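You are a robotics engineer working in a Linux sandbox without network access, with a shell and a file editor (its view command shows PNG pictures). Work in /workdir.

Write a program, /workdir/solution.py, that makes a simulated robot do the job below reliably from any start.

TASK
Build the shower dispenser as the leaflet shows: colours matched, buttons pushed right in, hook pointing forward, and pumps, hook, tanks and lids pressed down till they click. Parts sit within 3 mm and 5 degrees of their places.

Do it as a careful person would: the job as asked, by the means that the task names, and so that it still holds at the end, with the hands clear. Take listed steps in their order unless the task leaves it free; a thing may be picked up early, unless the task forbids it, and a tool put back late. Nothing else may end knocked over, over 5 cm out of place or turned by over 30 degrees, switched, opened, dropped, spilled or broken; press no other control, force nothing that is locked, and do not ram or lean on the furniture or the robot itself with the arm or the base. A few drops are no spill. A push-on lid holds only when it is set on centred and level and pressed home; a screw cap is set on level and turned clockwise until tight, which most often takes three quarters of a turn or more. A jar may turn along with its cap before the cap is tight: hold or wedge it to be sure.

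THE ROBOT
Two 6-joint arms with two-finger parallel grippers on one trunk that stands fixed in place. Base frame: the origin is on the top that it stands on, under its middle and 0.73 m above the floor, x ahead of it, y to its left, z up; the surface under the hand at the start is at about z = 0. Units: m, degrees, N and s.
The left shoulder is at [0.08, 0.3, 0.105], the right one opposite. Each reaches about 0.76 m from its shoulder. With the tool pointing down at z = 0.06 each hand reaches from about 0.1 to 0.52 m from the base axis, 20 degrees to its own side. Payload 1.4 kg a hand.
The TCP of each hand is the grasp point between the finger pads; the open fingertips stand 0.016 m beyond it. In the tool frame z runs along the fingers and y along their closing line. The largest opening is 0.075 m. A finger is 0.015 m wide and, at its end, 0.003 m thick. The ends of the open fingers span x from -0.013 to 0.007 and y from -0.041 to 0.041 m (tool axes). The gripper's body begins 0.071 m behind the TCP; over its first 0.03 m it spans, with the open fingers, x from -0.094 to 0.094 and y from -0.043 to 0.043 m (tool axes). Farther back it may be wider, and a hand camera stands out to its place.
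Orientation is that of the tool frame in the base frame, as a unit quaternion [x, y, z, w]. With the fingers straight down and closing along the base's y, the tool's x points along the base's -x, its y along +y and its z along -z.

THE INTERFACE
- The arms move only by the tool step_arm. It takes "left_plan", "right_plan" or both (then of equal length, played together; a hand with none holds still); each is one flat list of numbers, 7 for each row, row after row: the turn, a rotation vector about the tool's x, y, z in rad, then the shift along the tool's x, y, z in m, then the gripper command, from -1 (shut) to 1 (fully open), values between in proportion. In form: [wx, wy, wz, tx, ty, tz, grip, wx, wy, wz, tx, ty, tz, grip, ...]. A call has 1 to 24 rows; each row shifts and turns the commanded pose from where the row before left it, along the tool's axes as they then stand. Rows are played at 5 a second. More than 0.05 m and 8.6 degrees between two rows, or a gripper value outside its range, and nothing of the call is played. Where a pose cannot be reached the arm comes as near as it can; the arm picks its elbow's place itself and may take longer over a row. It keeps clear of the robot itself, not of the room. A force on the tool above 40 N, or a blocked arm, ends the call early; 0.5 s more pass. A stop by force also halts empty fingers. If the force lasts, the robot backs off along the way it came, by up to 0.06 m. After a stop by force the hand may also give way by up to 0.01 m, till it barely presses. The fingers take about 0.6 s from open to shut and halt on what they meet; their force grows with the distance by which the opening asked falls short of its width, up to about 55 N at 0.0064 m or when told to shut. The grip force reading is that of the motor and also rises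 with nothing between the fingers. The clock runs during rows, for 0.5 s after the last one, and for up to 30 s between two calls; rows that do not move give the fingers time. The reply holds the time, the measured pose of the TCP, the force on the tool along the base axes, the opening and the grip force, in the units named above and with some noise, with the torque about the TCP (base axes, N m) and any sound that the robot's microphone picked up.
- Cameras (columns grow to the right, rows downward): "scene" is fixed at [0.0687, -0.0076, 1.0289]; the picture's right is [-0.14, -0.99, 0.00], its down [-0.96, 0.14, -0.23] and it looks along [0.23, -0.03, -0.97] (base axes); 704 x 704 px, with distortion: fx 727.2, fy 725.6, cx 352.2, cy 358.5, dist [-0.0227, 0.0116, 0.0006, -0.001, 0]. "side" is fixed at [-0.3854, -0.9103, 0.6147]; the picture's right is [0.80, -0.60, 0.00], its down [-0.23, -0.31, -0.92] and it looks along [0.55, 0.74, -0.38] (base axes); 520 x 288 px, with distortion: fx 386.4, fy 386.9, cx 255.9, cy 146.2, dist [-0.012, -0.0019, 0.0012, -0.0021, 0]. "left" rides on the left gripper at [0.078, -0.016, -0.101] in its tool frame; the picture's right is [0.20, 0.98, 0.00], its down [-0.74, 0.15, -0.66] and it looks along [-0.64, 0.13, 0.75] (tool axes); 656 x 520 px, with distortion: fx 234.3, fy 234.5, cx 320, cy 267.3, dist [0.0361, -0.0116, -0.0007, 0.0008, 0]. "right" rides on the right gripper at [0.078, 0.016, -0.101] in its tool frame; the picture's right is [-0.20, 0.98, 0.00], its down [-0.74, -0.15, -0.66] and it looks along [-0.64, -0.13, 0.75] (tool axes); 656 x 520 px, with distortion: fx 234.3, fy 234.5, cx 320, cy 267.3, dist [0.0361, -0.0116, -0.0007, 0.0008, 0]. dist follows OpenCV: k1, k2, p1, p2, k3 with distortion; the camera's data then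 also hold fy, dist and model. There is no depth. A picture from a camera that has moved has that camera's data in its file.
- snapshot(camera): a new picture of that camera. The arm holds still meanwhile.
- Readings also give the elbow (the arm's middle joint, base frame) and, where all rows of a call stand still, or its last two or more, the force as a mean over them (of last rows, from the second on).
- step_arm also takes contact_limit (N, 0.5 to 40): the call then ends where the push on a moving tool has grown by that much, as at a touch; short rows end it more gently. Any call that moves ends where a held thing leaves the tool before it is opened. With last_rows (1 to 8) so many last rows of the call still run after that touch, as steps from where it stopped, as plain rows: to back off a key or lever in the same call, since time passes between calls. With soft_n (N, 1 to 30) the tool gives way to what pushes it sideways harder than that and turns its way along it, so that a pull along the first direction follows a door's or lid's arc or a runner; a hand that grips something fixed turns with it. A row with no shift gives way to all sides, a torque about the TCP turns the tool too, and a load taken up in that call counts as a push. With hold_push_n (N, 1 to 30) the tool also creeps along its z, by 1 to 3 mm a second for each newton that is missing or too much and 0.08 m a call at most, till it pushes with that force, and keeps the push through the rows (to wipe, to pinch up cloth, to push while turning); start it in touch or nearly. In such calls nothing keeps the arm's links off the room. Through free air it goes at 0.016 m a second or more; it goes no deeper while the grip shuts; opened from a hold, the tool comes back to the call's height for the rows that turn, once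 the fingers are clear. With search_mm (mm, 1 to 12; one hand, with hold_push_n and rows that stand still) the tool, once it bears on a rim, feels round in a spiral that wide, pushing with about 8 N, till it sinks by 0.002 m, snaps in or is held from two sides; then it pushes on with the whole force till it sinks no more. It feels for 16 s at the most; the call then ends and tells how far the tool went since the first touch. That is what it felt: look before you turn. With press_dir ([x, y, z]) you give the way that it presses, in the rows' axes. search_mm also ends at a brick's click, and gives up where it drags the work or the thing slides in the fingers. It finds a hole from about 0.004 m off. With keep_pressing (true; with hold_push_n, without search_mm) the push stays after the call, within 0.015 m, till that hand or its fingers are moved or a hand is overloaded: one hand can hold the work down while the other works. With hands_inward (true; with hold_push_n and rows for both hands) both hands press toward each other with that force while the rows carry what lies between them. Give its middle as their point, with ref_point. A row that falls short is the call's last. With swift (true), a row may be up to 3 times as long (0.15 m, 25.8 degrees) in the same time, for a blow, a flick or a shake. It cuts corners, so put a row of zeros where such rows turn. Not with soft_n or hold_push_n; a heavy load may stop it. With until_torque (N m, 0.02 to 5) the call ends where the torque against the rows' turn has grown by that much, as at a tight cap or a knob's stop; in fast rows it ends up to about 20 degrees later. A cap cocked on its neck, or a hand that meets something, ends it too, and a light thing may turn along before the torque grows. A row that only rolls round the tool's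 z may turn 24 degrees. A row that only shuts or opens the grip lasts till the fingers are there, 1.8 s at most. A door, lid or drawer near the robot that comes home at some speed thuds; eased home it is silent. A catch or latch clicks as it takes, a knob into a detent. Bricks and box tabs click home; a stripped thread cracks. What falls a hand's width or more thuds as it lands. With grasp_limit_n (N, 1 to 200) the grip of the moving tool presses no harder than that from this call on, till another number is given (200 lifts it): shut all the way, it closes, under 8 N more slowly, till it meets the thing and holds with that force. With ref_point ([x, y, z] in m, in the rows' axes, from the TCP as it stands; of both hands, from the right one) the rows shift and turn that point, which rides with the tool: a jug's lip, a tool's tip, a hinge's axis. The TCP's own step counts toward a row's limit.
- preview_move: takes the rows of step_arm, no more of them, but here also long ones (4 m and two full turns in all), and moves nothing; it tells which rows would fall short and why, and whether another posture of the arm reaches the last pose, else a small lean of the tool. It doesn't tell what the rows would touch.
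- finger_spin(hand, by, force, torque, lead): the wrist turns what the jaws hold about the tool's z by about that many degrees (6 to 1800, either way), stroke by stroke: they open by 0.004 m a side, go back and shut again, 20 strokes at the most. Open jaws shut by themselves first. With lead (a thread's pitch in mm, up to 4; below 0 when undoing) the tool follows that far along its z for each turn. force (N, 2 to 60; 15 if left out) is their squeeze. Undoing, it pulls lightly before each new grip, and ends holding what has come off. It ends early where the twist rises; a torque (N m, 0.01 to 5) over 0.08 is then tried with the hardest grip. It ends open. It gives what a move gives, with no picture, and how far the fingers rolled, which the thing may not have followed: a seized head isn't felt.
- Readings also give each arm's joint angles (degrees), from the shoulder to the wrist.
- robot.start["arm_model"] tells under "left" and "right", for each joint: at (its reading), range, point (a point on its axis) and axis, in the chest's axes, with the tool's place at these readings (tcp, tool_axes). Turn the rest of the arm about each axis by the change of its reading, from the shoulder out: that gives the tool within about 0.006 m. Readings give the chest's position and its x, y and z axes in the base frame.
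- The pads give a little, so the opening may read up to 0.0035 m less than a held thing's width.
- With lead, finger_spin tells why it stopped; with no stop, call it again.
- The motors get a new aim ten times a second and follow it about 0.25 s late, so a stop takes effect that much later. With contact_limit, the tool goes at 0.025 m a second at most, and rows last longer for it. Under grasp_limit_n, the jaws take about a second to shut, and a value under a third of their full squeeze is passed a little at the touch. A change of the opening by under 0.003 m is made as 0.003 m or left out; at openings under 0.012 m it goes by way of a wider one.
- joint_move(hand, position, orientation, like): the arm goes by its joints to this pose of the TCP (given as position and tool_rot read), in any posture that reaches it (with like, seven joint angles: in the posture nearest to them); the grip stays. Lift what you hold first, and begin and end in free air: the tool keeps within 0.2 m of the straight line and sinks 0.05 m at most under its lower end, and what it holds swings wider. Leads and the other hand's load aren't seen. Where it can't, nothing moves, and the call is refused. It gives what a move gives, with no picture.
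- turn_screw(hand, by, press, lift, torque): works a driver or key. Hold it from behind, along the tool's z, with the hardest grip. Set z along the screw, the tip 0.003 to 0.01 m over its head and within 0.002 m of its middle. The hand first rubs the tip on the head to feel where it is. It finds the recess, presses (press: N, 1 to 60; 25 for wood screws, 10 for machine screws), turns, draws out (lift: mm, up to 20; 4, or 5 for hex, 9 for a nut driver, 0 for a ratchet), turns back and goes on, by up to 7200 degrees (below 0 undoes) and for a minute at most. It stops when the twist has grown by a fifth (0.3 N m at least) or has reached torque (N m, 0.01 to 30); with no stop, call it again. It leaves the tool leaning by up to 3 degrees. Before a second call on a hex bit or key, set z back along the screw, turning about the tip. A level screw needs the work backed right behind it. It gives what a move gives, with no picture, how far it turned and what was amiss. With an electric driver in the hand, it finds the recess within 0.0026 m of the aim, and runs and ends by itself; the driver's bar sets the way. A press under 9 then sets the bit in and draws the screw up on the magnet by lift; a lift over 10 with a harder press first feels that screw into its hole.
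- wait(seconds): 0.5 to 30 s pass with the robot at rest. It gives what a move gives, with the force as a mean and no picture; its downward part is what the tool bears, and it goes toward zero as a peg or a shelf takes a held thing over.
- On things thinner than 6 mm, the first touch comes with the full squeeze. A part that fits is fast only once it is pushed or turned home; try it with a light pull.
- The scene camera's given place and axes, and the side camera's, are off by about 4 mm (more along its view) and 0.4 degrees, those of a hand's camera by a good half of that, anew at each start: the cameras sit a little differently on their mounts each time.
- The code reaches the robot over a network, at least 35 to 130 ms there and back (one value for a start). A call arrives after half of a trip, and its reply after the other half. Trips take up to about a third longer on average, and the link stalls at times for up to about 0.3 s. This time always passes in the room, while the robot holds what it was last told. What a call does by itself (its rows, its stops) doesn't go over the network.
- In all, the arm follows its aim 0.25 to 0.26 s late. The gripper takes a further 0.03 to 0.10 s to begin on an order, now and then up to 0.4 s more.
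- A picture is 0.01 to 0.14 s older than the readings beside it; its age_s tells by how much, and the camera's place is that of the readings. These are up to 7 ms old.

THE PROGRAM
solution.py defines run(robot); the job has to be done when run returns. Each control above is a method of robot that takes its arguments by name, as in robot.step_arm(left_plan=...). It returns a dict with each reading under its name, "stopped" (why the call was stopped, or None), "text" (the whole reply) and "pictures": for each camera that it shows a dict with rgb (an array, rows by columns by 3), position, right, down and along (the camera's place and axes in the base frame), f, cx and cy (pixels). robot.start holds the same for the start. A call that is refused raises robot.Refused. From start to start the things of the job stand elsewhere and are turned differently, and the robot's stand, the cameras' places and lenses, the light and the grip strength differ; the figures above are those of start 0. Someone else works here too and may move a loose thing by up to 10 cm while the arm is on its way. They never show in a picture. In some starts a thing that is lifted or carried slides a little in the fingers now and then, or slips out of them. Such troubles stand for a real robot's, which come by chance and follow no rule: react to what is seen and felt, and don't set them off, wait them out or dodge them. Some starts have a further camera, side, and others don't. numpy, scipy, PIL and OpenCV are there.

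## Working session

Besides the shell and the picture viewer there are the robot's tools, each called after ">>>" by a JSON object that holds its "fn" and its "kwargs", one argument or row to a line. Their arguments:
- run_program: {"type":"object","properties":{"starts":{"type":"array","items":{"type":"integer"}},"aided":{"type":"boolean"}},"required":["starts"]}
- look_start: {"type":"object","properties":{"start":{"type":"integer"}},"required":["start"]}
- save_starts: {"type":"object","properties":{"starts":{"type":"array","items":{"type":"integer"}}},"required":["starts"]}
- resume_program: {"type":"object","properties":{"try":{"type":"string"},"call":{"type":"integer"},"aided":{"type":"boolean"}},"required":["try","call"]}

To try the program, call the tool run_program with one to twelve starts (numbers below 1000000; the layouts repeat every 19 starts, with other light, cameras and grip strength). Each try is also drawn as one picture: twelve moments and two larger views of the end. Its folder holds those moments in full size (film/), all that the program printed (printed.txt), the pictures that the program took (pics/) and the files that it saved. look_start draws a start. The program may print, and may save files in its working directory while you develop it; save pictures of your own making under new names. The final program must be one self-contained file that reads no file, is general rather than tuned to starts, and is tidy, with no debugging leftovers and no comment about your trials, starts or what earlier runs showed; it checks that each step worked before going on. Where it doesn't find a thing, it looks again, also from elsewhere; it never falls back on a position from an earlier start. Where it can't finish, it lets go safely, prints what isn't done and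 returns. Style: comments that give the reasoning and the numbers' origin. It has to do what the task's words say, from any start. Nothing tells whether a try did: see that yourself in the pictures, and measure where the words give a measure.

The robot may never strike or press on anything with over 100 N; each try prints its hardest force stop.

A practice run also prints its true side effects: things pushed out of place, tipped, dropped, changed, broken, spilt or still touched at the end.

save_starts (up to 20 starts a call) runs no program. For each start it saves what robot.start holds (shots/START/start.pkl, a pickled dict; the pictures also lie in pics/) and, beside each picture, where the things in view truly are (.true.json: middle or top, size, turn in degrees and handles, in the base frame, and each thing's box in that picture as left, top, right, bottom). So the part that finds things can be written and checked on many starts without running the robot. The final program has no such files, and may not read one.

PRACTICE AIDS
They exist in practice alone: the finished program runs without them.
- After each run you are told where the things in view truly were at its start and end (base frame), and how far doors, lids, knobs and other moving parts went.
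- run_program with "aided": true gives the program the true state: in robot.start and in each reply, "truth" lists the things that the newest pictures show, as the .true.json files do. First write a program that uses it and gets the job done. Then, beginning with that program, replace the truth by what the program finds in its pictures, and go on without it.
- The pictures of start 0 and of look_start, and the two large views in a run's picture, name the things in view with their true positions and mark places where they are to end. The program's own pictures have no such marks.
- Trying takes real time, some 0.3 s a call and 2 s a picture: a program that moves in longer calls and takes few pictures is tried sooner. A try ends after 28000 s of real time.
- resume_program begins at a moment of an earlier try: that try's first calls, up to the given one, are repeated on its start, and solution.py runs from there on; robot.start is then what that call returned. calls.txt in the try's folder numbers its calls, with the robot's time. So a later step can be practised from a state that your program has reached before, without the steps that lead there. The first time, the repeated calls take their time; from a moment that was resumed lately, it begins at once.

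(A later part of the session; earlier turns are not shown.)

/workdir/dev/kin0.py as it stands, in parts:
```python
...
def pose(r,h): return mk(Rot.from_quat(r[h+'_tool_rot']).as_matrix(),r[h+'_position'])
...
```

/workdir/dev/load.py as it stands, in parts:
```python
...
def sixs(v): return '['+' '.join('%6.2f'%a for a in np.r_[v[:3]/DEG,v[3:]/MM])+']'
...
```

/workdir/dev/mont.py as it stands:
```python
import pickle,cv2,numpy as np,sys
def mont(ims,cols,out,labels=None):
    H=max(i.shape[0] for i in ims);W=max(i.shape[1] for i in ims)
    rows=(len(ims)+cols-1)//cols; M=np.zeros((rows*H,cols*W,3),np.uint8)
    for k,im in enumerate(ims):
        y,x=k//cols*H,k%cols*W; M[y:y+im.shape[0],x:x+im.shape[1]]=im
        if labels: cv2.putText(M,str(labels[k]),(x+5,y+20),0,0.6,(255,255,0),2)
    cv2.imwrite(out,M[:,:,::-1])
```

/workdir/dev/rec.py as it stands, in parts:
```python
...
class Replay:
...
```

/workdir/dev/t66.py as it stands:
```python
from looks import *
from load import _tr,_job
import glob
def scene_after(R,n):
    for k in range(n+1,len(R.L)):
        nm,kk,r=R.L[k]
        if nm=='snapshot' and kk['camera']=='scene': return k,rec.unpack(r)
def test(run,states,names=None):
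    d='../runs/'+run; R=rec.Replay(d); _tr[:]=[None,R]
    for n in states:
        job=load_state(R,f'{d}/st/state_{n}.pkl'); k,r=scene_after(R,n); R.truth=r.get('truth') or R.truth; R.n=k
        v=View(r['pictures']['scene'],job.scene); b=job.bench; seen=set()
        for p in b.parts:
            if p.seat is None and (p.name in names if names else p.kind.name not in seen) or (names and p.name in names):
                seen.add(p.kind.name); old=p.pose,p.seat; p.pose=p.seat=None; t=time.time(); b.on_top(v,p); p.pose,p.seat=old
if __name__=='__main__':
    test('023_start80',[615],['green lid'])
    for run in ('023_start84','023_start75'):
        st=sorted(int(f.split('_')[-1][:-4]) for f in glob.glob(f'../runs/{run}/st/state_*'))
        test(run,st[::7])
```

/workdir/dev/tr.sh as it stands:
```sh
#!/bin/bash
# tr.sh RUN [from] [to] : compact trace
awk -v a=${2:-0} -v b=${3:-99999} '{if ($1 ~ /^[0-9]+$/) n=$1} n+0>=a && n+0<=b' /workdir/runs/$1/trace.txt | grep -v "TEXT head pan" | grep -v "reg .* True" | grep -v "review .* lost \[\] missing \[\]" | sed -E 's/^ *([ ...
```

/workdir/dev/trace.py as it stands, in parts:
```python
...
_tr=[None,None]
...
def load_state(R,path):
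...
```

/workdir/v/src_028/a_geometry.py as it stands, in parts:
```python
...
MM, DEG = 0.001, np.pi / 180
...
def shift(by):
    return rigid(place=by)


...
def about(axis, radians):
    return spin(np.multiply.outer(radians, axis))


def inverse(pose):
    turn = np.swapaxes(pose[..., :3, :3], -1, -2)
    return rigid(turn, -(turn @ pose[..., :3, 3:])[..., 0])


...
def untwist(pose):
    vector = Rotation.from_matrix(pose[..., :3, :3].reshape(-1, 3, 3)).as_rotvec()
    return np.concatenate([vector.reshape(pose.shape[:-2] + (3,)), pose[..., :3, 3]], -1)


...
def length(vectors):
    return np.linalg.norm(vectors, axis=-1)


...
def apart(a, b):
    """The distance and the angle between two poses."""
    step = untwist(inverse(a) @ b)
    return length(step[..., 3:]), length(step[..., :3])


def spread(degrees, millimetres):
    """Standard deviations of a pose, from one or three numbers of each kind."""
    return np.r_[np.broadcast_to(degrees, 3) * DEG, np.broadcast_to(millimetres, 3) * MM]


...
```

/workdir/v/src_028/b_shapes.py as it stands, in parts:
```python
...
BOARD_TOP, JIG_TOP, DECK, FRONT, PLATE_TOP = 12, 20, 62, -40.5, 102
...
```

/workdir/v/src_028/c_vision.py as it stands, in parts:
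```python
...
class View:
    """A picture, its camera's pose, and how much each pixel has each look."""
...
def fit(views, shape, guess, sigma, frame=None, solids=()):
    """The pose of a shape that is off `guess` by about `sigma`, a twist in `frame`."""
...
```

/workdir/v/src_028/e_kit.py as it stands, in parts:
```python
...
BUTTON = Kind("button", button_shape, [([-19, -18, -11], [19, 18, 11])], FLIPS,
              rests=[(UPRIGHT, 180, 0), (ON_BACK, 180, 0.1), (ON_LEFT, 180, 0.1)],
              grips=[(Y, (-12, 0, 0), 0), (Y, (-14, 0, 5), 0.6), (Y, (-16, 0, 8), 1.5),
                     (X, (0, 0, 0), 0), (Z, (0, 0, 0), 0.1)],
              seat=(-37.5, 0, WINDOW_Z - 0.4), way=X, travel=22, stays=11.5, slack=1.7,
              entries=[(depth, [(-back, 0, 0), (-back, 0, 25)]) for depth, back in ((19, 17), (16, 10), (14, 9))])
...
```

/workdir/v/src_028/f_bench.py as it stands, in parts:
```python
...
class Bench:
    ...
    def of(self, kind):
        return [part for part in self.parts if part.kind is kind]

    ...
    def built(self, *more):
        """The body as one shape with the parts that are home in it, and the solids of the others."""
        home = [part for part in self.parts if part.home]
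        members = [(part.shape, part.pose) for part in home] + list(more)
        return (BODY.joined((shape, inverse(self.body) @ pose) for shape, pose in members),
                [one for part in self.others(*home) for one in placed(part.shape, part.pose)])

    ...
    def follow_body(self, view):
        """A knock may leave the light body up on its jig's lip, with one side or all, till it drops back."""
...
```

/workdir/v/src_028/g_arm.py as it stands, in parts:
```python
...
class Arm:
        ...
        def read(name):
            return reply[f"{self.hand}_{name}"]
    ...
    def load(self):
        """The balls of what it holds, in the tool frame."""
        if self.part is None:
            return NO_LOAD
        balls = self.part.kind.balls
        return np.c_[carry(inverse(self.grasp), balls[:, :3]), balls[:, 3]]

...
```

```bash
cd /workdir; cp -r src v/src_029; for s in 1112 1113 1114 1115 1116 1117 1118 1119 1120 1121 1122 1123; do echo "== $s $(grep -c BODY runs/029_start$s/trace.txt)"; grep -E "TIP|TROUBLE" runs/029_start$s/trace.txt | head -4 | cut -c1-130; grep BODY runs/029_start$s/trace.txt | sed -n '1p;$p' | cut -c1-120; done
```

```text
== 1112 0
== 1113 7
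 461 1097.4 TIP left 0.3721674421625007
 469 1125.7   BODY True 0.66 0.78 [-0.21  5.66 -0.11 -2.48 -0.22 16.31]
 707 1694.8   BODY True 0.55 0.78 [-0.03  5.81 -0.08 -1.82  0.44 16.36]
== 1114 8
 426 1050.4 TIP right 0.34610669109728803
 616 1485.3 TROUBLE the left arm was stopped (stopped in row 4 (left hand): the force on the tool passed its limit at 40 N (the re
 435 1080.4   BODY True 0.67 0.77 [-0.15  5.67 -0.12 -2.77  0.16 16.55]
 776 1801.1   BODY True 0.56 0.76 [-0.20  5.77 -0.16 -1.94 -0.58 16.49]
== 1115 6
 486 1155.1 TIP left 0.34837748725261064
 494 1184.0   BODY True 0.67 0.79 [ 0.12  5.95  0.02 -2.71  0.48 16.34]
 727 1707.3   BODY True 0.55 0.80 [ 0.09  5.94  0.22 -1.37  0.01 16.33]
== 1116 6
 445 1029.3 TROUBLE the green button does not go into its seat 
 629 1461.9 TIP left 0.3710978043153907
 637 1489.2   BODY True 0.71 0.80 [-0.19  5.65 -0.11 -2.28  0.06 16.09]
 872 2042.9   BODY True 0.54 0.73 [-0.65  5.52 -0.29 -0.93 -0.44 15.91]
== 1117 7
 388  898.0 TIP left 0.3468525433656323
 396  926.2   BODY True 0.69 0.78 [ 0.12  5.76  0.02 -2.58  0.51 16.18]
 652 1488.6   BODY True 0.57 0.76 [-0.11  5.71 -0.16 -1.55  0.14 15.99]
== 1118 13
 414  981.6 TIP right 0.4120121203153577
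 509 1227.0 TROUBLE the blue tank is not in its seat 
 550 1354.3 TROUBLE the blue tank is not to be found 
 560 1380.5 TROUBLE the blue tank is not in its seat 
 422 1008.0   BODY True 0.74 0.67 [ 0.13  5.81 -0.02 -3.04  0.40 16.42]
 911 2511.1   BODY False 0.04 0.10 [-2.18  0.04  0.23  1.02  4.41 15.83]
== 1119 12
 201  510.7 TROUBLE the right arm was stopped (out of reach) 
 461 1081.4 TIP left 0.34753894955446263
 562 1343.0 TROUBLE the right arm was stopped (out of reach) 
 573 1375.2 TROUBLE the right arm was stopped (out of reach) 
 472 1122.8   BODY True 0.68 0.79 [ 0.08  5.89  0.01 -2.72 -0.37 16.23]
 992 2162.0   BODY True 0.58 0.80 [ 0.02  5.76 -0.01 -0.57 -0.49 16.03]
== 1120 10
 248  587.1 TROUBLE the pink button has shifted in the fingers 
 449 1057.7 TIP left 0.37453553153009167
 468 1109.7 TROUBLE the right arm was stopped (stopped in row 9 (right hand): the held thing left the tool; the commanded pose is 
 518 1226.1 TROUBLE the left arm is held up 
 457 1085.2   BODY True 0.66 0.77 [ 0.27  5.70  0.09 -2.73 -0.04 16.45]
 706 1652.8   BODY True 0.51 0.72 [ 0.06  5.69 -0.00 -1.20 -0.59 16.71]
== 1121 0
 381  927.0 TROUBLE the hook is not felt in its seat 
 422 1062.1 TROUBLE the hook is not to be found 
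 460 1183.3 TROUBLE the hook is not to be found 
 495 1307.8 TROUBLE the hook is not to be found 
== 1122 7
 436 1006.2 TIP right 0.3495937511117461
 444 1033.1   BODY True 0.63 0.74 [-0.12  5.20 -0.07 -3.01  0.35 19.86]
 668 1522.5   BODY True 0.55 0.73 [ 0.12  5.78  0.00 -1.13  0.30 16.12]
== 1123 7
 423  920.3 TROUBLE the hook does not go into its seat 
 523 1156.1 TIP left 0.3484897847799078
 534 1198.3   BODY True 0.66 0.76 [ 0.01  6.00  0.01 -2.59  0.55 16.24]
 768 1730.5   BODY True 0.53 0.74 [ 0.15  5.88  0.02 -1.12  0.80 16.00]
```

View /workdir/runs/029_start1118/film.png

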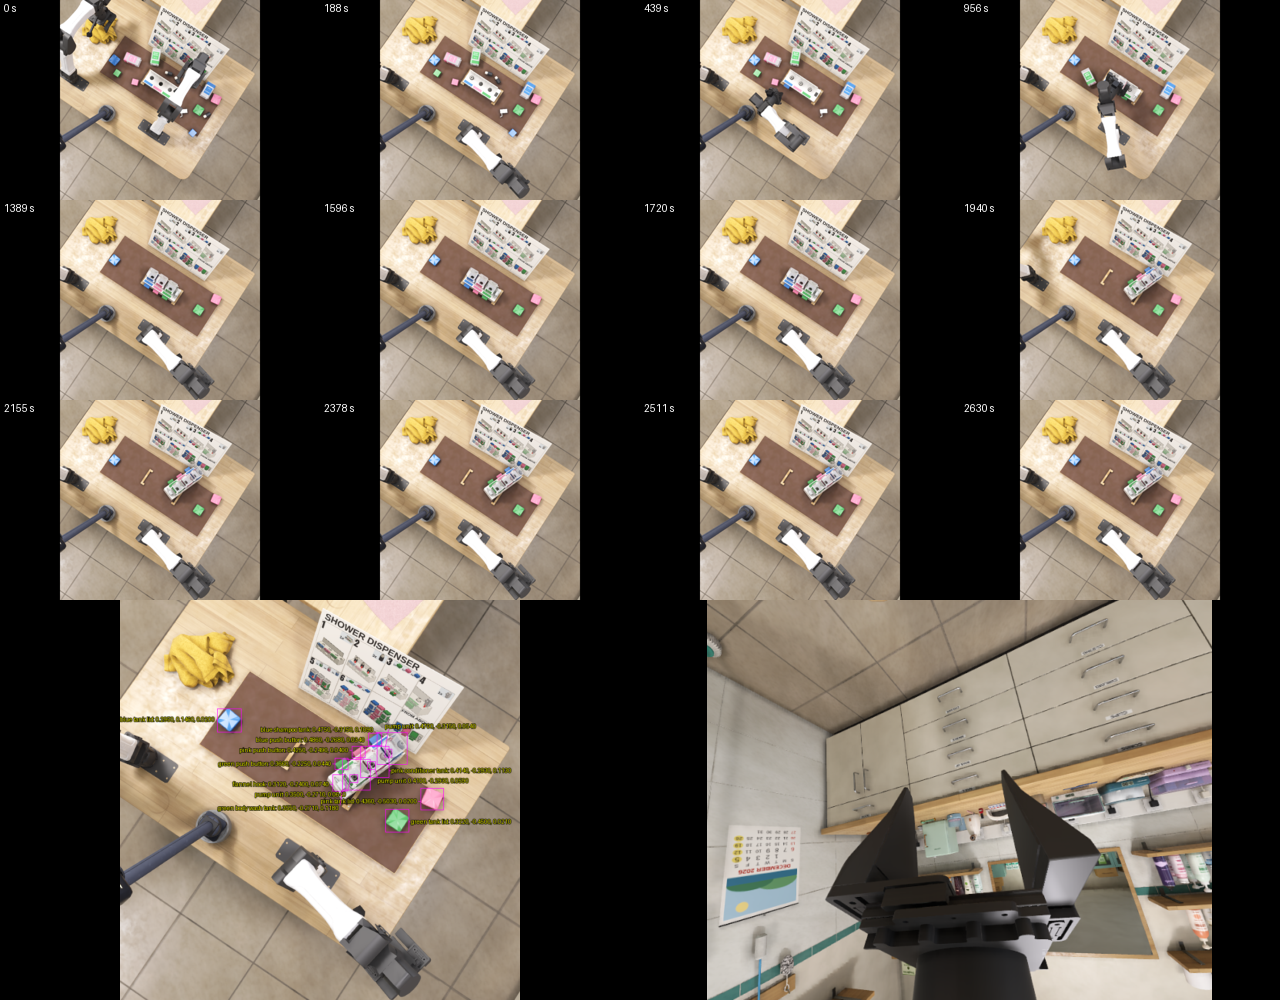

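```bash
cd /workdir; dev/tr.sh 029_start1118 484 700 | awk '!s[$0]++' | cut -c1-190 | head -110
```

```text
485 settle x2 0.6 [-0.24 0.12 0.21 -0.42 0.33 0.95]
486 glide [-0.17 -2.33 2.33] F [0.6 -0.3 2.7]
487 fingers 0.0 -> 53.8 52.5
488 glide [-0.11 1.26 -4.58] F [1.6 -0.8 -3.3]
489 hand 0.79/135 [1.89 -0.04 -0.48 -2.19 0.11 -0.95] gap 53.7
489 true [-3 204 93] tilt 90 yaw -75.0, est-true [-0.5 -1.7 -1.4]
489 place SEAT16 [8 77 109] up[0 0 1] lean 40
492 hand 0.73/134 [0.20 0.12 0.16 -0.02 0.04 0.14] gap 53.7
492 true [-59 86 163] tilt 1 yaw 88.0, est-true [-2.2 0.8 -1.9]
493 glide [3.23 2.89 -4.57] F [-4.8 3.8 -3.6]
495 settle x2 0.9 [0.12 0.21 0.05 0.38 0.30 -0.38]
496 hand 0.78/128 [0.08 -0.18 0.30 0.13 -0.25 -0.38] gap 53.7
496 true [12 79 131] tilt 1 yaw 90.0, est-true [-1.1 0.3 -4]
498 settle x2 0.2 [0.09 0.03 0.04 0.91 0.16 0.87]
499 hand 0.77/134 [-0.03 0.01 0.13 -0.03 0.02 0.12] gap 53.6
499 true [9 77 131] tilt 2 yaw 90.0, est-true [-1.4 0.1 -3.9]
499 gate [0.03 -0.23 -0.17 0.07 0.12 -1.39]
500 glide [0.58 0.28 1.83] F [3.1 -4 4.4]
502 hand 0.78/120 [0.07 -0.04 0.01 0.15 -0.10 -0.39] gap 53.6
502 true [10 77 115] tilt 2 yaw 91.0, est-true [-1.4 0.9 -4.2]
502 sink True [1.07 0.88 1.33]
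503 fingers 61.0 -> 60.6 0.1
504 glide [3.05 0.31 -1.41] F [-4.1 5.1 -3.9]
504 ADVANCE ['blue tank']
504 push blue tank right cost 1.9 lean 20
509 TROUBLE the blue tank is not in its seat 
509 ADVANCE ['blue tank']
512 review False lost [] missing ['blue tank']
513 review False lost [] missing ['blue tank']
513 look_at [8 77 162]
516 fingers 75.0 -> 75.0 0.1
517 on_top blue tank False ('-0.37/36 [22 79 109] up[0.07 0.03 1]', 'true [14 77 114] tilt 6 yaw 93.0, est-true [8 2.2 -4.8]')
517 look_at [65 0 25]
519 look_at [-80 0 25]
522 review True lost [] missing ['blue tank']
522 look_at [65 -300 25]
525 review True lost [] missing ['blue tank']
525 look_at [65 150 25]
529 review True lost [] missing ['blue tank']
529 look_at [65 -150 25]
533 review True lost [] missing ['blue tank']
533 look_at [-80 300 25]
537 review True lost [] missing ['blue tank']
537 look_at [-80 150 25]
542 review True lost [] missing ['blue tank']
542 look_at [-80 -150 25]
544 look_at [-80 -300 25]
546 review True lost [] missing ['blue tank']
546 look_at [65 300 25]
550 review True lost [] missing ['blue tank']
550 TROUBLE the blue tank is not to be found 
550 ADVANCE ['blue tank']
553 review False lost [] missing ['blue tank']
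554 review False lost [] missing ['blue tank']
554 look_at [8 77 162]
557 ADVANCE ['blue tank']
557 push blue tank right cost 1.8 lean 20
560 TROUBLE the blue tank is not in its seat 
560 ADVANCE ['blue tank']
563 review False lost [] missing ['blue tank']
564 review False lost [] missing ['blue tank']
564 look_at [8 77 162]
567 fingers 75.0 -> 75.0 0.1
568 on_top blue tank False ('-0.55/34 [21 79 109] up[-0.05 0.04 -1]', 'true [14 77 114] tilt 6 yaw 93.0, est-true [7.3 2.3 -4.7]')
568 look_at [65 0 25]
570 look_at [-80 0 25]
570 look_at [65 -300 25]
572 review True lost [] missing ['blue tank']
572 look_at [65 150 25]
575 review True lost [] missing ['blue tank']
575 look_at [65 -150 25]
577 review True lost [] missing ['blue tank']
577 look_at [-80 300 25]
581 review True lost [] missing ['blue tank']
581 look_at [-80 150 25]
586 review True lost [] missing ['blue tank']
586 look_at [-80 -150 25]
588 look_at [-80 -300 25]
588 look_at [65 300 25]
591 review True lost [] missing ['blue tank']
591 TROUBLE the blue tank is not to be found 
591 ADVANCE ['blue tank']
594 review False lost [] missing ['blue tank']
595 review False lost [] missing ['blue tank']
595 look_at [8 77 162]
598 on_top blue tank False ('-0.57/34 [22 79 109] up[-0.06 0.04 -1]', 'true [14 77 114] tilt 6 yaw 93.0, est-true [7.7 2.3 -4.8]')
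598 look_at [65 0 25]
600 look_at [-80 0 25]
603 review True lost [] missing ['blue tank']
603 look_at [65 -300 25]
606 review True lost [] missing ['blue tank']
606 look_at [65 150 25]
610 review True lost [] missing ['blue tank']
610 look_at [-80 300 25]
612 review True lost [] missing ['blue tank']
612 look_at [65 -150 25]
616 review True lost [] missing ['blue tank']
616 look_at [-80 150 25]
618 review True lost [] missing ['blue tank']
618 look_at [-80 -150 25]
620 look_at [-80 -300 25]
623 review True lost [] missing ['blue tank']
623 look_at [65 300 25]
625 TROUBLE the blue tank is not to be found 
625 ADVANCE ['blue tank']
626 review False lost [] missing ['blue tank']
627 review False lost [] missing ['blue tank']
627 look_at [8 77 162]
630 ADVANCE ['blue tank']
630 push blue tank right cost 1.9 lean 20
```

```bash
cd /workdir; dev/tr.sh 029_start1121 352 470 | awk '!s[$0]++' | cut -c1-190 | head -90
```

```text
352 hand 0.76/46 [0.10 0.01 0.29 0.01 0.08 -0.12] gap 15.0
352 true [-6 -100 118] tilt 8 yaw -89.0, est-true [-2.9 0.1 -2.2]
357 settle x5 0.9 [0.06 0.12 -0.02 -0.59 -0.73 1.58]
358 hand 0.72/46 [0.30 -0.01 0.06 -0.22 -0.02 0.17] gap 15.0
358 true [-5 -96 89] tilt 8 yaw -88.0, est-true [-2.5 -0.5 -2.7]
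360 settle x2 0.5 [-0.06 0.05 0.01 0.91 0.42 -1.01]
361 hand 0.76/45 [0.18 0.00 0.14 -0.04 -0.04 0.04] gap 15.0
361 true [-5 -98 93] tilt 8 yaw -89.0, est-true [-2.9 0.1 -2.8]
361 gate [0.15 -0.06 -0.04 0.07 -0.37 1.69]
362 glide [0.23 0.58 2.49] F [-0.7 -1.1 2]
363 bear 4 [-1.2 0.13 1.35] F [-0.7 2.7 2.8] lag 2.6
365 hand 0.74/44 [0.01 0.03 0.12 -0.17 0.00 0.09] gap 15.0
365 true [-5 -97 83] tilt 8 yaw -89.0, est-true [-3 -0.2 -3]
365 sink True [0.05 0.24 2.49]
366 fingers 23.0 -> 23.0 0.1
367 glide [1 -1.39 -4.99] F [0.6 1 -1.5]
367 ADVANCE ['hook']
367 push hook right cost 1.3 lean 10
373 measure 18.5 0.28/121 [0.09 -0.09 -0.15 0.05 0.24 18.49] true [-13 -98 67] tilt 40 yaw -90.0, est-true [5 0.8 13]
376 settle x3 0.9 [-0.00 -0.05 0.31 -0.46 -0.75 -0.03]
377 glide [2.48 1.31 2.79] F [0.3 -0.2 3.2]
378 bear 10 [6.18 -2.22 -4.26] F [1.1 1 6.1] lag 3.2
379 bear 18 [11.82 -9.7 -20.94] F [0.1 1.3 9.4] lag 5.6
381 glide [0.02 -0.19 -3.85] F [-1.4 -2.6 -3.5]
381 TROUBLE the hook is not felt in its seat 
381 ADVANCE ['hook']
384 review False lost [] missing ['hook']
385 review False lost [] missing ['hook']
385 look_at [5 -98 84]
388 fingers 75.0 -> 75.0 0.1
389 on_top hook False ('0.11/31 [30 97 70] up[-0.01 1 -0.03]', 'true [-14 -97 67] tilt 40 yaw -90.0, est-true [46.2 181.8 3.2]')
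389 look_at [65 -0 25]
394 review True lost [] missing ['hook']
394 look_at [65 150 25]
399 fingers 75.0 -> 75.0 0.0
400 review True lost [] missing ['hook']
400 look_at [65 -150 25]
405 review True lost [] missing ['hook']
405 look_at [-80 0 25]
410 review True lost [] missing ['hook']
410 look_at [65 300 25]
413 review True lost [] missing ['hook']
413 look_at [65 -300 25]
416 review True lost [] missing ['hook']
416 look_at [-80 150 25]
417 look_at [-80 -150 25]
420 review True lost [] missing ['hook']
420 look_at [-80 300 25]
422 look_at [-80 -300 25]
422 TROUBLE the hook is not to be found 
422 ADVANCE ['hook']
423 review False lost [] missing ['hook']
424 review False lost [] missing ['hook']
424 look_at [5 -98 84]
427 on_top hook False ('0.10/31 [30 97 70] up[-0.01 1 -0.02]', 'true [-14 -97 67] tilt 40 yaw -90.0, est-true [46.3 181.9 3.3]')
427 look_at [65 -0 25]
432 review True lost [] missing ['hook']
432 look_at [65 150 25]
434 review True lost [] missing ['hook']
434 look_at [65 -150 25]
439 review True lost [] missing ['hook']
439 look_at [-80 0 25]
444 review True lost [] missing ['hook']
444 look_at [65 300 25]
446 review True lost [] missing ['hook']
446 look_at [65 -300 25]
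449 review True lost [] missing ['hook']
449 look_at [-80 150 25]
453 review True lost [] missing ['hook']
453 look_at [-80 -150 25]
458 review True lost [] missing ['hook']
458 look_at [-80 300 25]
460 look_at [-80 -300 25]
460 TROUBLE the hook is not to be found 
460 ADVANCE ['hook']
461 review False lost [] missing ['hook']
462 review False lost [] missing ['hook']
462 look_at [5 -98 84]
465 on_top hook False ('0.11/31 [30 97 70] up[-0.01 1 -0.03]', 'true [-14 -97 67] tilt 40 yaw -90.0, est-true [46.3 181.8 3.3]')
465 look_at [65 -0 25]
467 look_at [65 150 25]
470 review True lost [] missing ['hook']
470 look_at [65 -150 25]
```

```bash
cd /workdir; grep -E "BODY" runs/029_start1118/trace.txt | cut -c1-110; dev/tr.sh 029_start1118 630 760 | grep -v "review True" | awk '!s[$0]++' | cut -c1-150 | head -60; cat dev/looks.py | head -30
```

```text
 422 1008.0   BODY True 0.74 0.67 [ 0.13  5.81 -0.02 -3.04  0.40 16.42]
 737 1944.5   BODY False 0.05 0.10 [ 1.94  0.52  0.30  7.80  6.79 16.22]
 738 1944.5   BODY False 0.05 0.10 [ 1.95  0.45  0.17  7.25  6.77 16.23]
 774 2058.0   BODY False 0.05 0.10 [ 1.93  0.48  0.26  7.42  6.81 16.22]
 775 2058.0   BODY False 0.05 0.10 [-2.16  0.02  0.24  1.06  4.42 15.84]
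 803 2154.9   BODY False 0.05 0.10 [-2.18  0.08  0.14  0.70  4.42 15.83]
 804 2154.9   BODY False 0.05 0.10 [-0.12  0.35  0.63  6.25  6.10 12.00]
 830 2243.5   BODY False 0.04 0.10 [-2.15  0.02  0.11  0.85  4.41 15.84]
 831 2243.5   BODY False 0.05 0.10 [-2.17  0.04  0.22  0.94  4.43 15.83]
 869 2376.6   BODY False 0.05 0.10 [-2.17  0.08  0.23  0.90  4.41 15.83]
 870 2376.6   BODY False 0.04 0.10 [-2.22  0.06  0.22  0.97  4.43 15.82]
 910 2511.1   BODY False 0.05 0.10 [ 1.97  0.52  0.24  7.77  6.75 16.24]
 911 2511.1   BODY False 0.04 0.10 [-2.18  0.04  0.23  1.02  4.41 15.83]
630 ADVANCE ['blue tank']
630 push blue tank right cost 1.9 lean 20
633 TROUBLE the blue tank is not in its seat 
633 ADVANCE ['blue tank']
636 review False lost [] missing ['blue tank']
637 review False lost [] missing ['blue tank']
637 look_at [8 77 162]
640 fingers 75.0 -> 75.0 0.0
641 on_top blue tank False ('-0.67/35 [22 79 109] up[0.07 0.02 1]', 'true [14 77 114] tilt 6 yaw 93.0, est-true [8 1.7 -4.7]')
641 look_at [65 0 25]
643 look_at [-80 0 25]
643 look_at [65 -300 25]
645 look_at [65 150 25]
647 reg right False 0.32/161 x6 [0.59 0.44 -0.16 0.67 -2.76 2.49]
647 look_at [65 -150 25]
649 look_at [-80 300 25]
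653 look_at [-80 150 25]
658 look_at [-80 -150 25]
660 look_at [-80 -300 25]
662 look_at [65 300 25]
666 TROUBLE the blue tank is not to be found 
666 ADVANCE ['blue tank']
669 review False lost [] missing ['blue tank']
670 review False lost [] missing ['blue tank']
670 look_at [8 77 162]
673 on_top blue tank False ('-0.68/33 [21 80 109] up[0.05 0.05 1]', 'true [14 77 114] tilt 6 yaw 93.0, est-true [7.3 3 -4.7]')
673 look_at [65 0 25]
675 look_at [-80 0 25]
678 look_at [65 -300 25]
680 look_at [65 150 25]
684 look_at [65 -150 25]
688 look_at [-80 300 25]
692 look_at [-80 150 25]
697 look_at [-80 -150 25]
699 look_at [-80 -300 25]
701 look_at [65 300 25]
705 TROUBLE the blue tank is not to be found 
705 ADVANCE ['blue tank']
708 review False lost [] missing ['blue tank']
709 review False lost [] missing ['blue tank']
709 look_at [8 77 162]
712 on_top blue tank False ('-0.64/35 [23 79 109] up[0.09 0.02 1]', 'true [14 77 114] tilt 6 yaw 93.0, est-true [9.1 1.7 -4.8]')
712 look_at [65 0 25]
714 look_at [-80 0 25]
714 look_at [65 -300 25]
716 look_at [65 150 25]
718 look_at [-80 300 25]
720 look_at [65 -150 25]
722 reg right False 0.25/218 x6 [0.04 -0.04 -0.07 1.05 -0.59 -0.40]
722 look_at [-80 150 25]
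726 reg left False 0.12/418 x6 [0.90 0.42 -0.13 2.05 -0.22 4.68]
726 look_at [-80 -150 25]
730 reg right False 0.09/675 x6 [-0.00 -0.00 -0.00 0.00 0.00 -0.00]
730 look_at [-80 -300 25]
731 look_at [65 300 25]
734 TROUBLE the blue tank is not to be found 
734 ADVANCE ['blue tank']
737 BODY False 0.05 0.10 [1.94 0.52 0.30 7.80 6.79 16.22]
737 review False lost [] missing ['blue tank']
738 BODY False 0.05 0.10 [1.95 0.45 0.17 7.25 6.77 16.23]
"""python3 looks.py RUN n1 n2 ... : redo these looks with the present code (n = number of the snapshot call)"""
from load import *
import rec,load
exec(open('trace.py').read(),vars(load)); from load import *; from load import _tr,_job
def redo(d,n,L=None):
    R=rec.Replay(d) if L is None else L; R.n=n-1; _tr[:]=[None,R]
    job=load_state(R,f'{d}/st/look_{n-1}.pkl'); load.save_state=lambda *a:None
    return job,job.looker,job.look(job.looker)
def show(job,arm,v,s=1.5,crop=None):
    b=job.bench; items=[(BODY,b.body)]+[(p.shape,p.pose) for p in b.others()]
    im=overlay(v,items,s,gamma=0.7); so=v.solids; v.solids=placed(finger_shape(arm.gap),arm.tool(),-0.5*MM)
    for sh,P,col in ([(arm.part.shape,arm.tool()@inverse(arm.grasp),(0,255,255))] if arm.part else [])+[(finger_shape(arm.gap),arm.tool(),(0,255,0))]:
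        for u in v.edges(sh,P)[2]: cv2.circle(im,tuple(np.round(((u+.5)*s-.5)*16).astype(int)),14,col,-1,cv2.LINE_AA,4)
    v.solids=so
    if crop:
        c=v.project(carry(arm.tool(),np.array([[0,0,0.01]])))[0]*s; x,y=np.clip(c-crop/2,0,np.array(im.shape[1::-1])-crop).astype(int); im=im[y:y+crop,x:x+crop]
    return im
if __name__=='__main__':
    d=sys.argv[1]; R=rec.Replay(d); ims=[]; ns=[int(a) for a in sys.argv[2:] if a.isdigit()]; zoom='z' in sys.argv
    for n in ns: ims.append(show(*redo(d,n,R),*((2.5,600) if zoom else (1.4,None))))
    mont(ims,3 if zoom else 2,'../v/a.png',ns)
```

```bash
cd /workdir/dev; cat t81.py; cat load.py | head -60 | cut -c1-220; ls ../runs/029_start1118/st | head -5; ls ../runs/029_start1118/st | sed 's/_.*//' | sort | uniq -c
```

```text
from t66 import *
from load import _tr,_job
from multiprocessing import Pool
def one(d):
    R=rec.Replay(d); _tr[:]=[open('/dev/null','w'),R]; out=[]
    for n in sorted(int(f.split('_')[-1][:-4]) for f in glob.glob(f'{d}/st/state_*')):
        try: job=load_state(R,f'{d}/st/state_{n}.pkl'); k,r=scene_after(R,n)
        except Exception: continue
        b=job.bench
        if any(p.seat is not None and not p.home for p in b.parts): continue
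        T0=[t for t in R.start['truth'] if t['name']=='dispenser body'][0]; T1=([t for t in r['truth'] if t['name']=='dispenser body']+[T0])[0]
        b.follow_body(View(r['pictures']['scene'],job.scene)); l,o=b.debug; f=shift(0.012*Z)
        out.append((d[8:],k,l.score,o.score,untwist(inverse(b.board@f)@l.pose@f),untwist(inverse(b.board@f)@o.pose@f),T1['tilt'],(np.array(T1['centre'])-T0['centre'])/MM))
    return out
if __name__=='__main__':
    cv2.setNumThreads(1)
    with Pool(2) as P: res=sum(P.map(one,sum([sorted(glob.glob('../runs/%s*'%a)) for a in sys.argv[1:]],[]),1),[])
    pickle.dump(res,open('/tmp/r81.pkl','wb'))
    norm=[r for r in res if abs(r[7]).max()<2.5]; print(len(res),len(norm))
    print('gain',np.percentile([r[3]-r[2] for r in norm],[50,90,99,100]).round(3),'level score',np.percentile([r[2] for r in norm],[0,1,10,50]).round(2))
    print('level move',np.percentile([abs(r[4])/[DEG,DEG,DEG,MM,MM,MM] for r in norm],[50,99,100],axis=0))
    for r in sorted(norm,key=lambda r:r[2]-r[3])[:4]+[r for r in res if abs(r[7]).max()>=2.5][::4]: print(r[0],r[1],'%.2f %.2f'%r[2:4],sixs(r[4]),sixs(r[5]),r[6],r[7].round())
import glob,os,pickle,json,time,sys
_src=''.join(open(f).read() for f in sorted(glob.glob('/workdir/src/*.py')))
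open('/tmp/core_%d.py'%os.getuid(),'w').write(_src)
exec(compile(_src,'/tmp/core_%d.py'%os.getuid(),'exec'))
from mont import mont
np.set_printoptions(suppress=True,linewidth=170,precision=2)
def read_pose(r,h): return rigid(Rotation.from_quat(r[h+'_tool_rot']).as_matrix(),r[h+'_position'])
def overlay(view,items,s=2,crop=None,solids=(),gamma=0.8):
    im=cv2.resize((255*(view.rgb/255)**gamma).astype(np.uint8),None,fx=s,fy=s,interpolation=cv2.INTER_CUBIC); U=[]
    for k,(sh,T) in enumerate(items):
        _,_,px,_=view.edges(sh,T,solids); U.append(px)
        for u in px: cv2.circle(im,tuple(np.round(((u+.5)*s-.5)*16).astype(int)),14,(255,0,0) if k==0 else (255,255,0),-1,cv2.LINE_AA,4)
    if crop and len(U[0]):
        c=(U[0].min(0)+U[0].max(0))/2*s; x,y=np.clip(c-crop/2,0,np.array(im.shape[1::-1])-crop).astype(int); im=im[y:y+crop,x:x+crop]
    return im
def sixs(v): return '['+' '.join('%6.2f'%a for a in np.r_[v[:3]/DEG,v[3:]/MM])+']'
def tracing():
    """call as: exec(tracing())"""
    return "import rec,load,glob\nexec(open('/workdir/dev/trace.py').read(),vars(load))\nfrom load import *\nfrom load import _tr,_job"
look_100.pkl
look_113.pkl
look_119.pkl
look_122.pkl
look_129.pkl
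    196 look
     40 state
```

```bash
cd /workdir/dev; cat trace.py | cut -c1-330
```

```text
import os,pickle,time,traceback,functools
from rec import Rec
np.set_printoptions(suppress=True,linewidth=200,precision=2)
def sixs(v): return '['+' '.join('%5.2f'%a for a in np.r_[v[:3]/DEG,v[3:]/MM])+']'
_tr=[None,None]
def T(*a):
    r=_tr[1]; line=('%4d %6.1f '%(r.n,r.time) if r is not None else '')+' '.join(str(x) for x in a)
    if _tr[0] is None: print(line)
    else: _tr[0].write(line+'\n'); _tr[0].flush()
def wrap(cls,name,before=None,after=None):
    f=getattr(cls,name)
    @functools.wraps(f)
    def g(*a,**k):
        c=before(*a,**k) if before else None; t=time.process_time()
        r=f(*a,**k)
        if after: after(r,c,time.process_time()-t,*a,**k)
        return r
    setattr(cls,name,g)
_loc=[]
wrap(Bench,'locate',after=lambda r,c,t,*a:_loc.append(r))
wrap(Job,'register',before=lambda s,arm,v:(_loc.clear(),arm.tool())[1],after=lambda r,c,t,s,arm,v:T('  reg',arm.hand,r,'%.2f/%d x%d'%(_loc[-1].score,_loc[-1].count,len(_loc)),sixs(untwist(inverse(c)@arm.tool())),'%.1fs'%t))
def true_of(p,P):
    """the true entry nearest to pose P, with its centre in the program's frame"""
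    R=_tr[1]
    if R is None or not R.truth: return None
    nm={'pump':'pump unit','hook':'flannel hook'}.get(p.kind.name)
    c=[t for t in R.truth if t['name']==nm or (p.colour and t['name'].startswith(p.colour) and t['name'].endswith(p.kind.name))]
    B=[t for t in R.start['truth'] if t['name']=='dispenser body'][0]['centre']
    ctr=carry(inverse(_job[0].bench.board)@P,np.array([[-0.0125,0,0.0015]])*(p.kind is HOOK))[0]
    c=[(np.array(t['centre'])-[B[0],B[1],0],t) for t in c]
    if not c: return None
    x,t=min(c,key=lambda a:length(a[0]-ctr))
    return 'true %s tilt %s yaw %s, est-true %s'%(np.round(x/MM),t['tilt'],t['yaw'],np.round((ctr-x)/MM,1))
_job=[None]
def rel(P): return sixs(untwist(inverse(_job[0].bench.board)@P))
def pstr(P): P=inverse(_job[0].bench.board)@P; return '%s up%s'%(np.round(P[:3,3]/MM),np.round(P[2,:3],2))
wrap(Job,'find_in_hand',before=lambda s,arm,v,f:arm.grasp,after=lambda r,c,t,s,arm,v,f:T('  hand %.2f/%d'%(s.debug.score,s.debug.count),sixs(untwist(shift(-PAD*Z)@inverse(arm.grasp)@c@shift(PAD*Z))),'gap %.1f'%(arm.gap/MM)))
wrap(Job,'look',after=lambda r,c,t,s,arm,*a,**k:arm.part is not None and T('   ',true_of(arm.part,arm.tool()@inverse(arm.grasp))))
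wrap(Arm,'settle',before=lambda s,*a:_tr[1].n,after=lambda r,c,t,s,g,b,ax,p,w:T('  settle x%d'%(_tr[1].n-c),'%.1f'%(s.aside(g,ax,p)/MM),sixs(untwist(inverse(g)@s.tool()))))
wrap(Arm,'nose_in',after=lambda r,c,t,s,g,*a:T('  glide',(s.tool()[:3,3]-g[:3,3])/MM,'F',s.force))
wrap(Arm,'set_fingers',after=lambda r,c,t,s,g,**k:T('  fingers %.1f -> %.1f'%(g/MM,s.gap/MM),_tr[1].last[s.hand+'_grip_force']))
wrap(Plan,'pick',after=lambda r,c,t,s,*a,**k:T(' pick',s.part.name,pstr(s.part.pose),'cost %.1f'%r[0],r[1].hand,'lean %.0f'%(np.arccos(np.clip(-r[2][2,2],-1,1))/DEG),'w%.0f'%(s.kind.widths[r[3]]/MM),'%.1fs'%t,true_of(s.part,s.part.pose)))
wrap(Plan,'place',after=lambda r,c,t,s,arm:T(' place','SEAT%.0f'%(r.depth/MM) if r.seat is not None else 'stage',pstr(r.pose),'lean %.0f'%(np.arccos(np.clip(-(r.pose@arm.grasp)[2,2],-1,1))/DEG)))
wrap(Bench,'review',after=lambda r,c,t,s,v,close:T('  review',close,'lost',[p.name for p in r],'missing',[p.name for p in s.parts if p.pose is None and not p.held],'%.1fs'%t))
def odd(r):
    return ' | '.join(l for l in r['text'].split('\n') if not l.startswith(('time','left_','right_','chest','left joints','right joints','truth','stops so far','head pan')))
wrap(Arm,'take',after=lambda r,c,t,s,rep:odd(rep) and _tr[1] is not None and T('  TEXT',odd(rep)[:400]))
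def save_state(job,arm=None):
    R=job.robot; parts=job.bench.parts
    os.makedirs('st',exist_ok=True); st=dict(arm=None if arm is None else job.arms.index(arm),scene=job.scene,rng=job.rng,bench={k:v for k,v in vars(job.bench).items() if k not in('parts','debug')},
        parts=[{k:v for k,v in vars(p).items() if k not in('kind','shape','debug')} for p in parts],
        arms=[{k:(parts.index(v) if k=='part' and v is not None else v) for k,v in vars(a).items() if k!='robot'} for a in job.arms],start=R.start.get('truth'))
    pickle.dump(st,open('st/%s_%d.pkl'%('state' if arm is None else 'look',R.n),'wb'))
def load_state(R,path):
    st=pickle.load(open(path,'rb')); job=Job.__new__(Job); job.robot=R; job.bench=Bench(); job.scene=st['scene']; job.rng=st['rng']; job.searches=job.setbacks=0
    vars(job.bench).update(st['bench']); job.bench.board=st['bench'].get('board',job.bench.body)
    for p,d in zip(job.bench.parts,st['parts']): vars(p).update(d)
    job.arms=[]
    for d in st['arms']:
        a=Arm.__new__(Arm); a.pops=a.unseen=a.landings=0; vars(a).update(d); a.robot=R
        if a.part is not None: a.part=job.bench.parts[a.part]
        job.arms.append(a)
    for a,o in zip(job.arms,job.arms[::-1]): a.neighbour=o.outline(o.parked)
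    R.start=dict(R.start,truth=st['start']); _job[0]=job; job.looker=None if st.get('arm') is None else job.arms[st['arm']]
    return job
wrap(Job,'look',before=lambda s,arm,*a,**k:save_state(s,arm))
wrap(Arm,'bear',after=lambda r,c,t,s,g,w,p,F:T('  bear %.0f'%length(F),(carry(s.tool(),p[None])-carry(g,p[None]))[0]/MM,'F',s.force,'lag %.1f'%(abs(s.aim-s.q).max()/DEG)))
wrap(Job,'measure',after=lambda r,c,t,s,p,v:T('  measure %.1f %.2f/%d'%(r/MM,s.debug.score,s.debug.count),sixs(untwist(inverse(p.seat)@p.pose)),true_of(p,p.pose)))
wrap(Job,'sink',before=lambda s,arm,st,*a:T(' gate',sixs(untwist(inverse(shift(st.out*(st.depth+3*MM))@a[0]@inverse(arm.grasp))@arm.tool()@inverse(arm.grasp)))),after=lambda r,c,t,s,arm,st,*a:T(' sink',r,((arm.tool()@inverse(arm.grasp))[:3,3]-st.pose[:3,3])/MM))
wrap(Job,'best_push',after=lambda r,c,t,s,p:T(' push',p.name,r.arm.hand,'cost %.1f lean %.0f'%(r.cost,between(r.tool[:3,2],-Z)/DEG),'%.1fs'%t))
wrap(Job,'look_at',before=lambda s,spot,*a:T(' look_at',np.round(carry(inverse(s.bench.body),spot[None])[0]/MM)))
wrap(Job,'pursue',before=lambda s,plan,cost:cost+plan.part.attempts>7 and T(' unblock',plan.part.name,'%.1f'%cost))
wrap(Job,'shove',before=lambda s,p,arm,poses,by:T('SHOVE',p.name,pstr(p.pose),arm.hand,by/MM))
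wrap(Bench,'on_top',after=lambda r,c,t,s,v,p:T(' on_top',p.name,p.pose is not None,s.debug and ('%.2f/%d %s'%(s.debug.score,s.debug.count,pstr(s.debug.pose)),true_of(p,s.debug.pose))))
wrap(Part,'arrive',after=lambda r,c,t,s:T('HOME',s.name,true_of(s,s.pose)))
wrap(Job,'report',before=lambda s,tr:T('TROUBLE',tr,'' if isinstance(tr,Trouble) else traceback.format_exc()))
wrap(Job,'advance',before=lambda s,w:(save_state(s),T('ADVANCE',[p.name for p in w])))
wrap(Bench,'follow_body',after=lambda r,c,t,s,v:(s.body is not s.board or s.debug[1].score>s.debug[0].score+0.04) and T('  BODY',s.body is not s.board,'%.2f %.2f'%(s.debug[0].score,s.debug[1].score),rel(s.debug[1].pose@shift(0.012*Z))))
```

```bash
cd /workdir/dev; cat t66.py | head -20 | cut -c1-200; cat > t85.py <<'EOF'
"""follow_body hypotheses on logged scenes"""
from t66 import *
from load import _tr,_job
from multiprocessing import Pool
def one(d):
    R=rec.Replay(d); _tr[:]=[open('/dev/null','w'),R]; out=[]
    for n in sorted(int(f.split('_')[-1][:-4]) for f in glob.glob(f'{d}/st/state_*')):
        try: job=load_state(R,f'{d}/st/state_{n}.pkl'); k,r=scene_after(R,n)
        except Exception: continue
        b=job.bench
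        if any(p.seat is not None and not p.home for p in b.parts): continue
        T1=[t for t in r['truth'] if t['name']=='dispenser body']
        if not T1: continue
        v=View(r['pictures']['scene'],job.scene); was=b.body is not b.board and apart(b.body,b.board)[0]>1e-6
        shape,rest=b.built(); deck,foot=shift(DECK*MM*Z),shift(BOARD_TOP*MM*Z)
        lv=fit([v],shape,b.board,spread(0.3,1),solids=rest)
        st=b.board@foot@shift([-0.002,0,0.004])@about(Y,5.8*DEG)@inverse(foot)
        pr=fit([v],shape,st,spread(0.3,1),st@foot,rest)
        b.follow_body(v)
        out.append((d[8:],k,T1[0]['tilt'],was,b.body is not b.board,lv.score,pr.score,lv.merit,pr.merit,untwist(inverse(b.board@deck)@lv.pose@deck),untwist(inverse(st@deck)@pr.pose@deck)))
    return out
if __name__=='__main__':
    cv2.setNumThreads(1)
    with Pool(2) as P: res=sum(P.map(one,sum([sorted(glob.glob('../runs/%s*'%a)) for a in sys.argv[1:]],[]),1),[])
    pickle.dump(res,open('/tmp/r85.pkl','wb'))
    tl=[r for r in res if 4<r[2]<8]; lv=[r for r in res if r[2]<1]; print(len(tl),len(lv),'missed',sum(not r[4] for r in tl),'false',sum(r[4] for r in lv))
    for nm,S in (('tilted',tl),('level',lv)):
        print(nm,'perch/level merit',np.percentile([r[8]/max(r[7],1) for r in S],[0,1,10,50,90,99,100]).round(2),'level move',np.percentile([length(r[9][3:])/MM for r in S],[0,1,10,50,90,99,100]).round(1),'perch move',np.percentile([length(r[10][3:])/MM for r in S],[0,1,10,50,90,99,100]).round(1))
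    for r in sorted(tl,key=lambda r:r[8]/max(r[7],1))[:8]+sorted(lv,key=lambda r:-r[8]/max(r[7],1))[:4]: print(r[:5],'%.2f %.2f %.0f %.0f'%r[5:9],sixs(r[9]),sixs(r[10]))
EOF
time python3 t85.py 029 028
```

```text
from looks import *
from load import _tr,_job
import glob
def scene_after(R,n):
    for k in range(n+1,len(R.L)):
        nm,kk,r=R.L[k]
        if nm=='snapshot' and kk['camera']=='scene': return k,rec.unpack(r)
def test(run,states,names=None):
    d='../runs/'+run; R=rec.Replay(d); _tr[:]=[None,R]
    for n in states:
        job=load_state(R,f'{d}/st/state_{n}.pkl'); k,r=scene_after(R,n); R.truth=r.get('truth') or R.truth; R.n=k
        v=View(r['pictures']['scene'],job.scene); b=job.bench; seen=set()
        for p in b.parts:
            if p.seat is None and (p.name in names if names else p.kind.name not in seen) or (names and p.name in names):
                seen.add(p.kind.name); old=p.pose,p.seat; p.pose=p.seat=None; t=time.time(); b.on_top(v,p); p.pose,p.seat=old
if __name__=='__main__':
    test('023_start80',[615],['green lid'])
    for run in ('023_start84','023_start75'):
        st=sorted(int(f.split('_')[-1][:-4]) for f in glob.glob(f'../runs/{run}/st/state_*'))
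        test(run,st[::7])
0 0 missed 0 false 0Traceback (most recent call last):
  File "/workdir/dev/t85.py", line 28, in <module>
    print(nm,'perch/level merit',np.percentile([r[8]/max(r[7],1) for r in S],[0,1,10,50,90,99,100]).round(2),'level move',np.percentile([length(r[9][3:])/MM for r in S],[0,1,10,50,90,99,100]).round(1),'perch move',np.percentile([length(r[10][3:])/MM for r in S],[0,1,10,50,90,99,100]).round(1))
                                 ~~~~~~~~~~~~~^^^^^^^^^^^^^^^^^^^^^^^^^^^^^^^^^^^^^^^^^^^^^^^^^^^^^
    return _quantile_unchecked(
        a, q, axis, out, overwrite_input, method, keepdims, weights)
    return _ureduce(a,
                    func=_quantile_ureduce_func,
    ...<5 lines>...
                    overwrite_input=overwrite_input,
                    method=method)
    r = func(a, **kwargs)
    result = _quantile(arr,
                       quantiles=q,
    ...<2 lines>...
                       out=out,
                       weights=wgt)
    slices_having_nans = np.isnan(arr[-1, ...])
                                  ~~~^^^^^^^^^
IndexError: index -1 is out of bounds for axis 0 with size 0

real	1m43.774s
user	3m16.611s
sys	0m1.957s
```

```bash
cd /workdir/dev; python3 -c "
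import pickle,collections
r=pickle.load(open('/tmp/r85.pkl','rb')); print(len(r),collections.Counter(x[2] for x in r))"
```

```text
0 Counter()
```

```bash
cd /workdir/dev; python3 - <<'EOF'
s=open('t85.py').read()
s=s.replace("""        T1=[t for t in r['truth'] if t['name']=='dispenser body']
        if not T1: continue
""","""        zs=[t['centre'][2] for t in r['truth'] if t['name'].endswith('button')]
        if not all(p.home for p in b.of(BUTTON)) or not zs: continue
        T1=[dict(tilt=round((np.mean(zs)-0.0372)/MM*0.72,1))]
""")
open('t85.py','w').write(s)
EOF
time python3 t85.py 029 028
```

```text
91 109 missed 11 false 0
tilted perch/level merit [1.07 1.15 1.19 1.43 1.82 1.9  1.91] level move [2.3 2.3 2.5 5.  5.6 6.1 6.4] perch move [0.2 0.3 0.5 0.8 1.2 1.7 1.8]
level perch/level merit [0.49 0.51 0.58 0.77 0.82 0.89 0.89] level move [0.1 0.1 0.2 0.7 0.9 1.4 1.5] perch move [2.7 2.9 3.6 4.6 5.  5.2 5.2]
('028_start1110', 559, np.float64(5.6), np.True_, False) 0.75 0.83 145 155 [-0.14  0.64  0.24  2.65 -0.07  1.38] [-0.08 -0.32  0.21 -0.12  0.39  0.25]
('029_start1118', 626, np.float64(5.6), False, False) 0.72 0.61 147 171 [ 0.06 -0.03  0.26  2.40  0.25  0.50] [ 0.01  0.03  0.40 -1.19 -0.01 -0.09]
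('028_start1110', 500, np.float64(5.6), False, True) 0.74 0.85 160 185 [-0.19  0.60  0.10  2.17  0.07  1.25] [-0.14 -0.27  0.03 -0.60  0.41  0.35]
('029_start1118', 636, np.float64(5.6), False, False) 0.71 0.60 145 169 [ 0.06 -0.03  0.26  2.39  0.27  0.49] [ 0.02  0.03  0.40 -1.18  0.02 -0.11]
('029_start1118', 563, np.float64(5.6), False, False) 0.72 0.61 146 171 [ 0.04 -0.05  0.26  2.40  0.24  0.49] [ 0.02  0.02  0.39 -1.19  0.00 -0.08]
('029_start1118', 594, np.float64(5.6), False, False) 0.71 0.60 144 169 [ 0.04 -0.03  0.26  2.39  0.25  0.52] [ 0.02  0.01  0.40 -1.20  0.00 -0.07]
('029_start1118', 708, np.float64(5.6), False, False) 0.71 0.60 144 169 [ 0.05 -0.02  0.25  2.38  0.27  0.50] [ 0.02  0.02  0.41 -1.18  0.00 -0.13]
('029_start1118', 669, np.float64(5.6), False, False) 0.71 0.61 145 171 [ 0.05 -0.02  0.26  2.40  0.25  0.50] [ 0.02  0.02  0.38 -1.19  0.00 -0.08]
('028_start1107', 515, np.float64(-0.1), False, False) 0.79 0.73 286 254 [ 0.11  0.01 -0.26  0.38 -0.22  0.03] [ 0.08 -1.10 -0.25 -3.74 -0.12 -3.18]
('028_start1107', 375, np.float64(-0.1), False, False) 0.79 0.73 287 255 [ 0.00  0.01 -0.06  0.83  0.09  0.10] [-0.01 -1.01 -0.06 -3.31  0.16 -3.15]
('028_start1107', 560, np.float64(-0.1), False, False) 0.78 0.72 275 243 [ 0.09  0.01 -0.26  0.40 -0.21  0.02] [ 0.09 -1.06 -0.26 -3.73 -0.11 -3.23]
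('028_start1104', 289, np.float64(-0.1), False, False) 0.79 0.72 286 246 [-0.06  0.05 -0.10  0.38  0.35  0.59] [-0.08 -1.10 -0.09 -3.51  0.38 -3.03]
real	2m27.928s
user	4m37.246s
sys	0m2.112s
```

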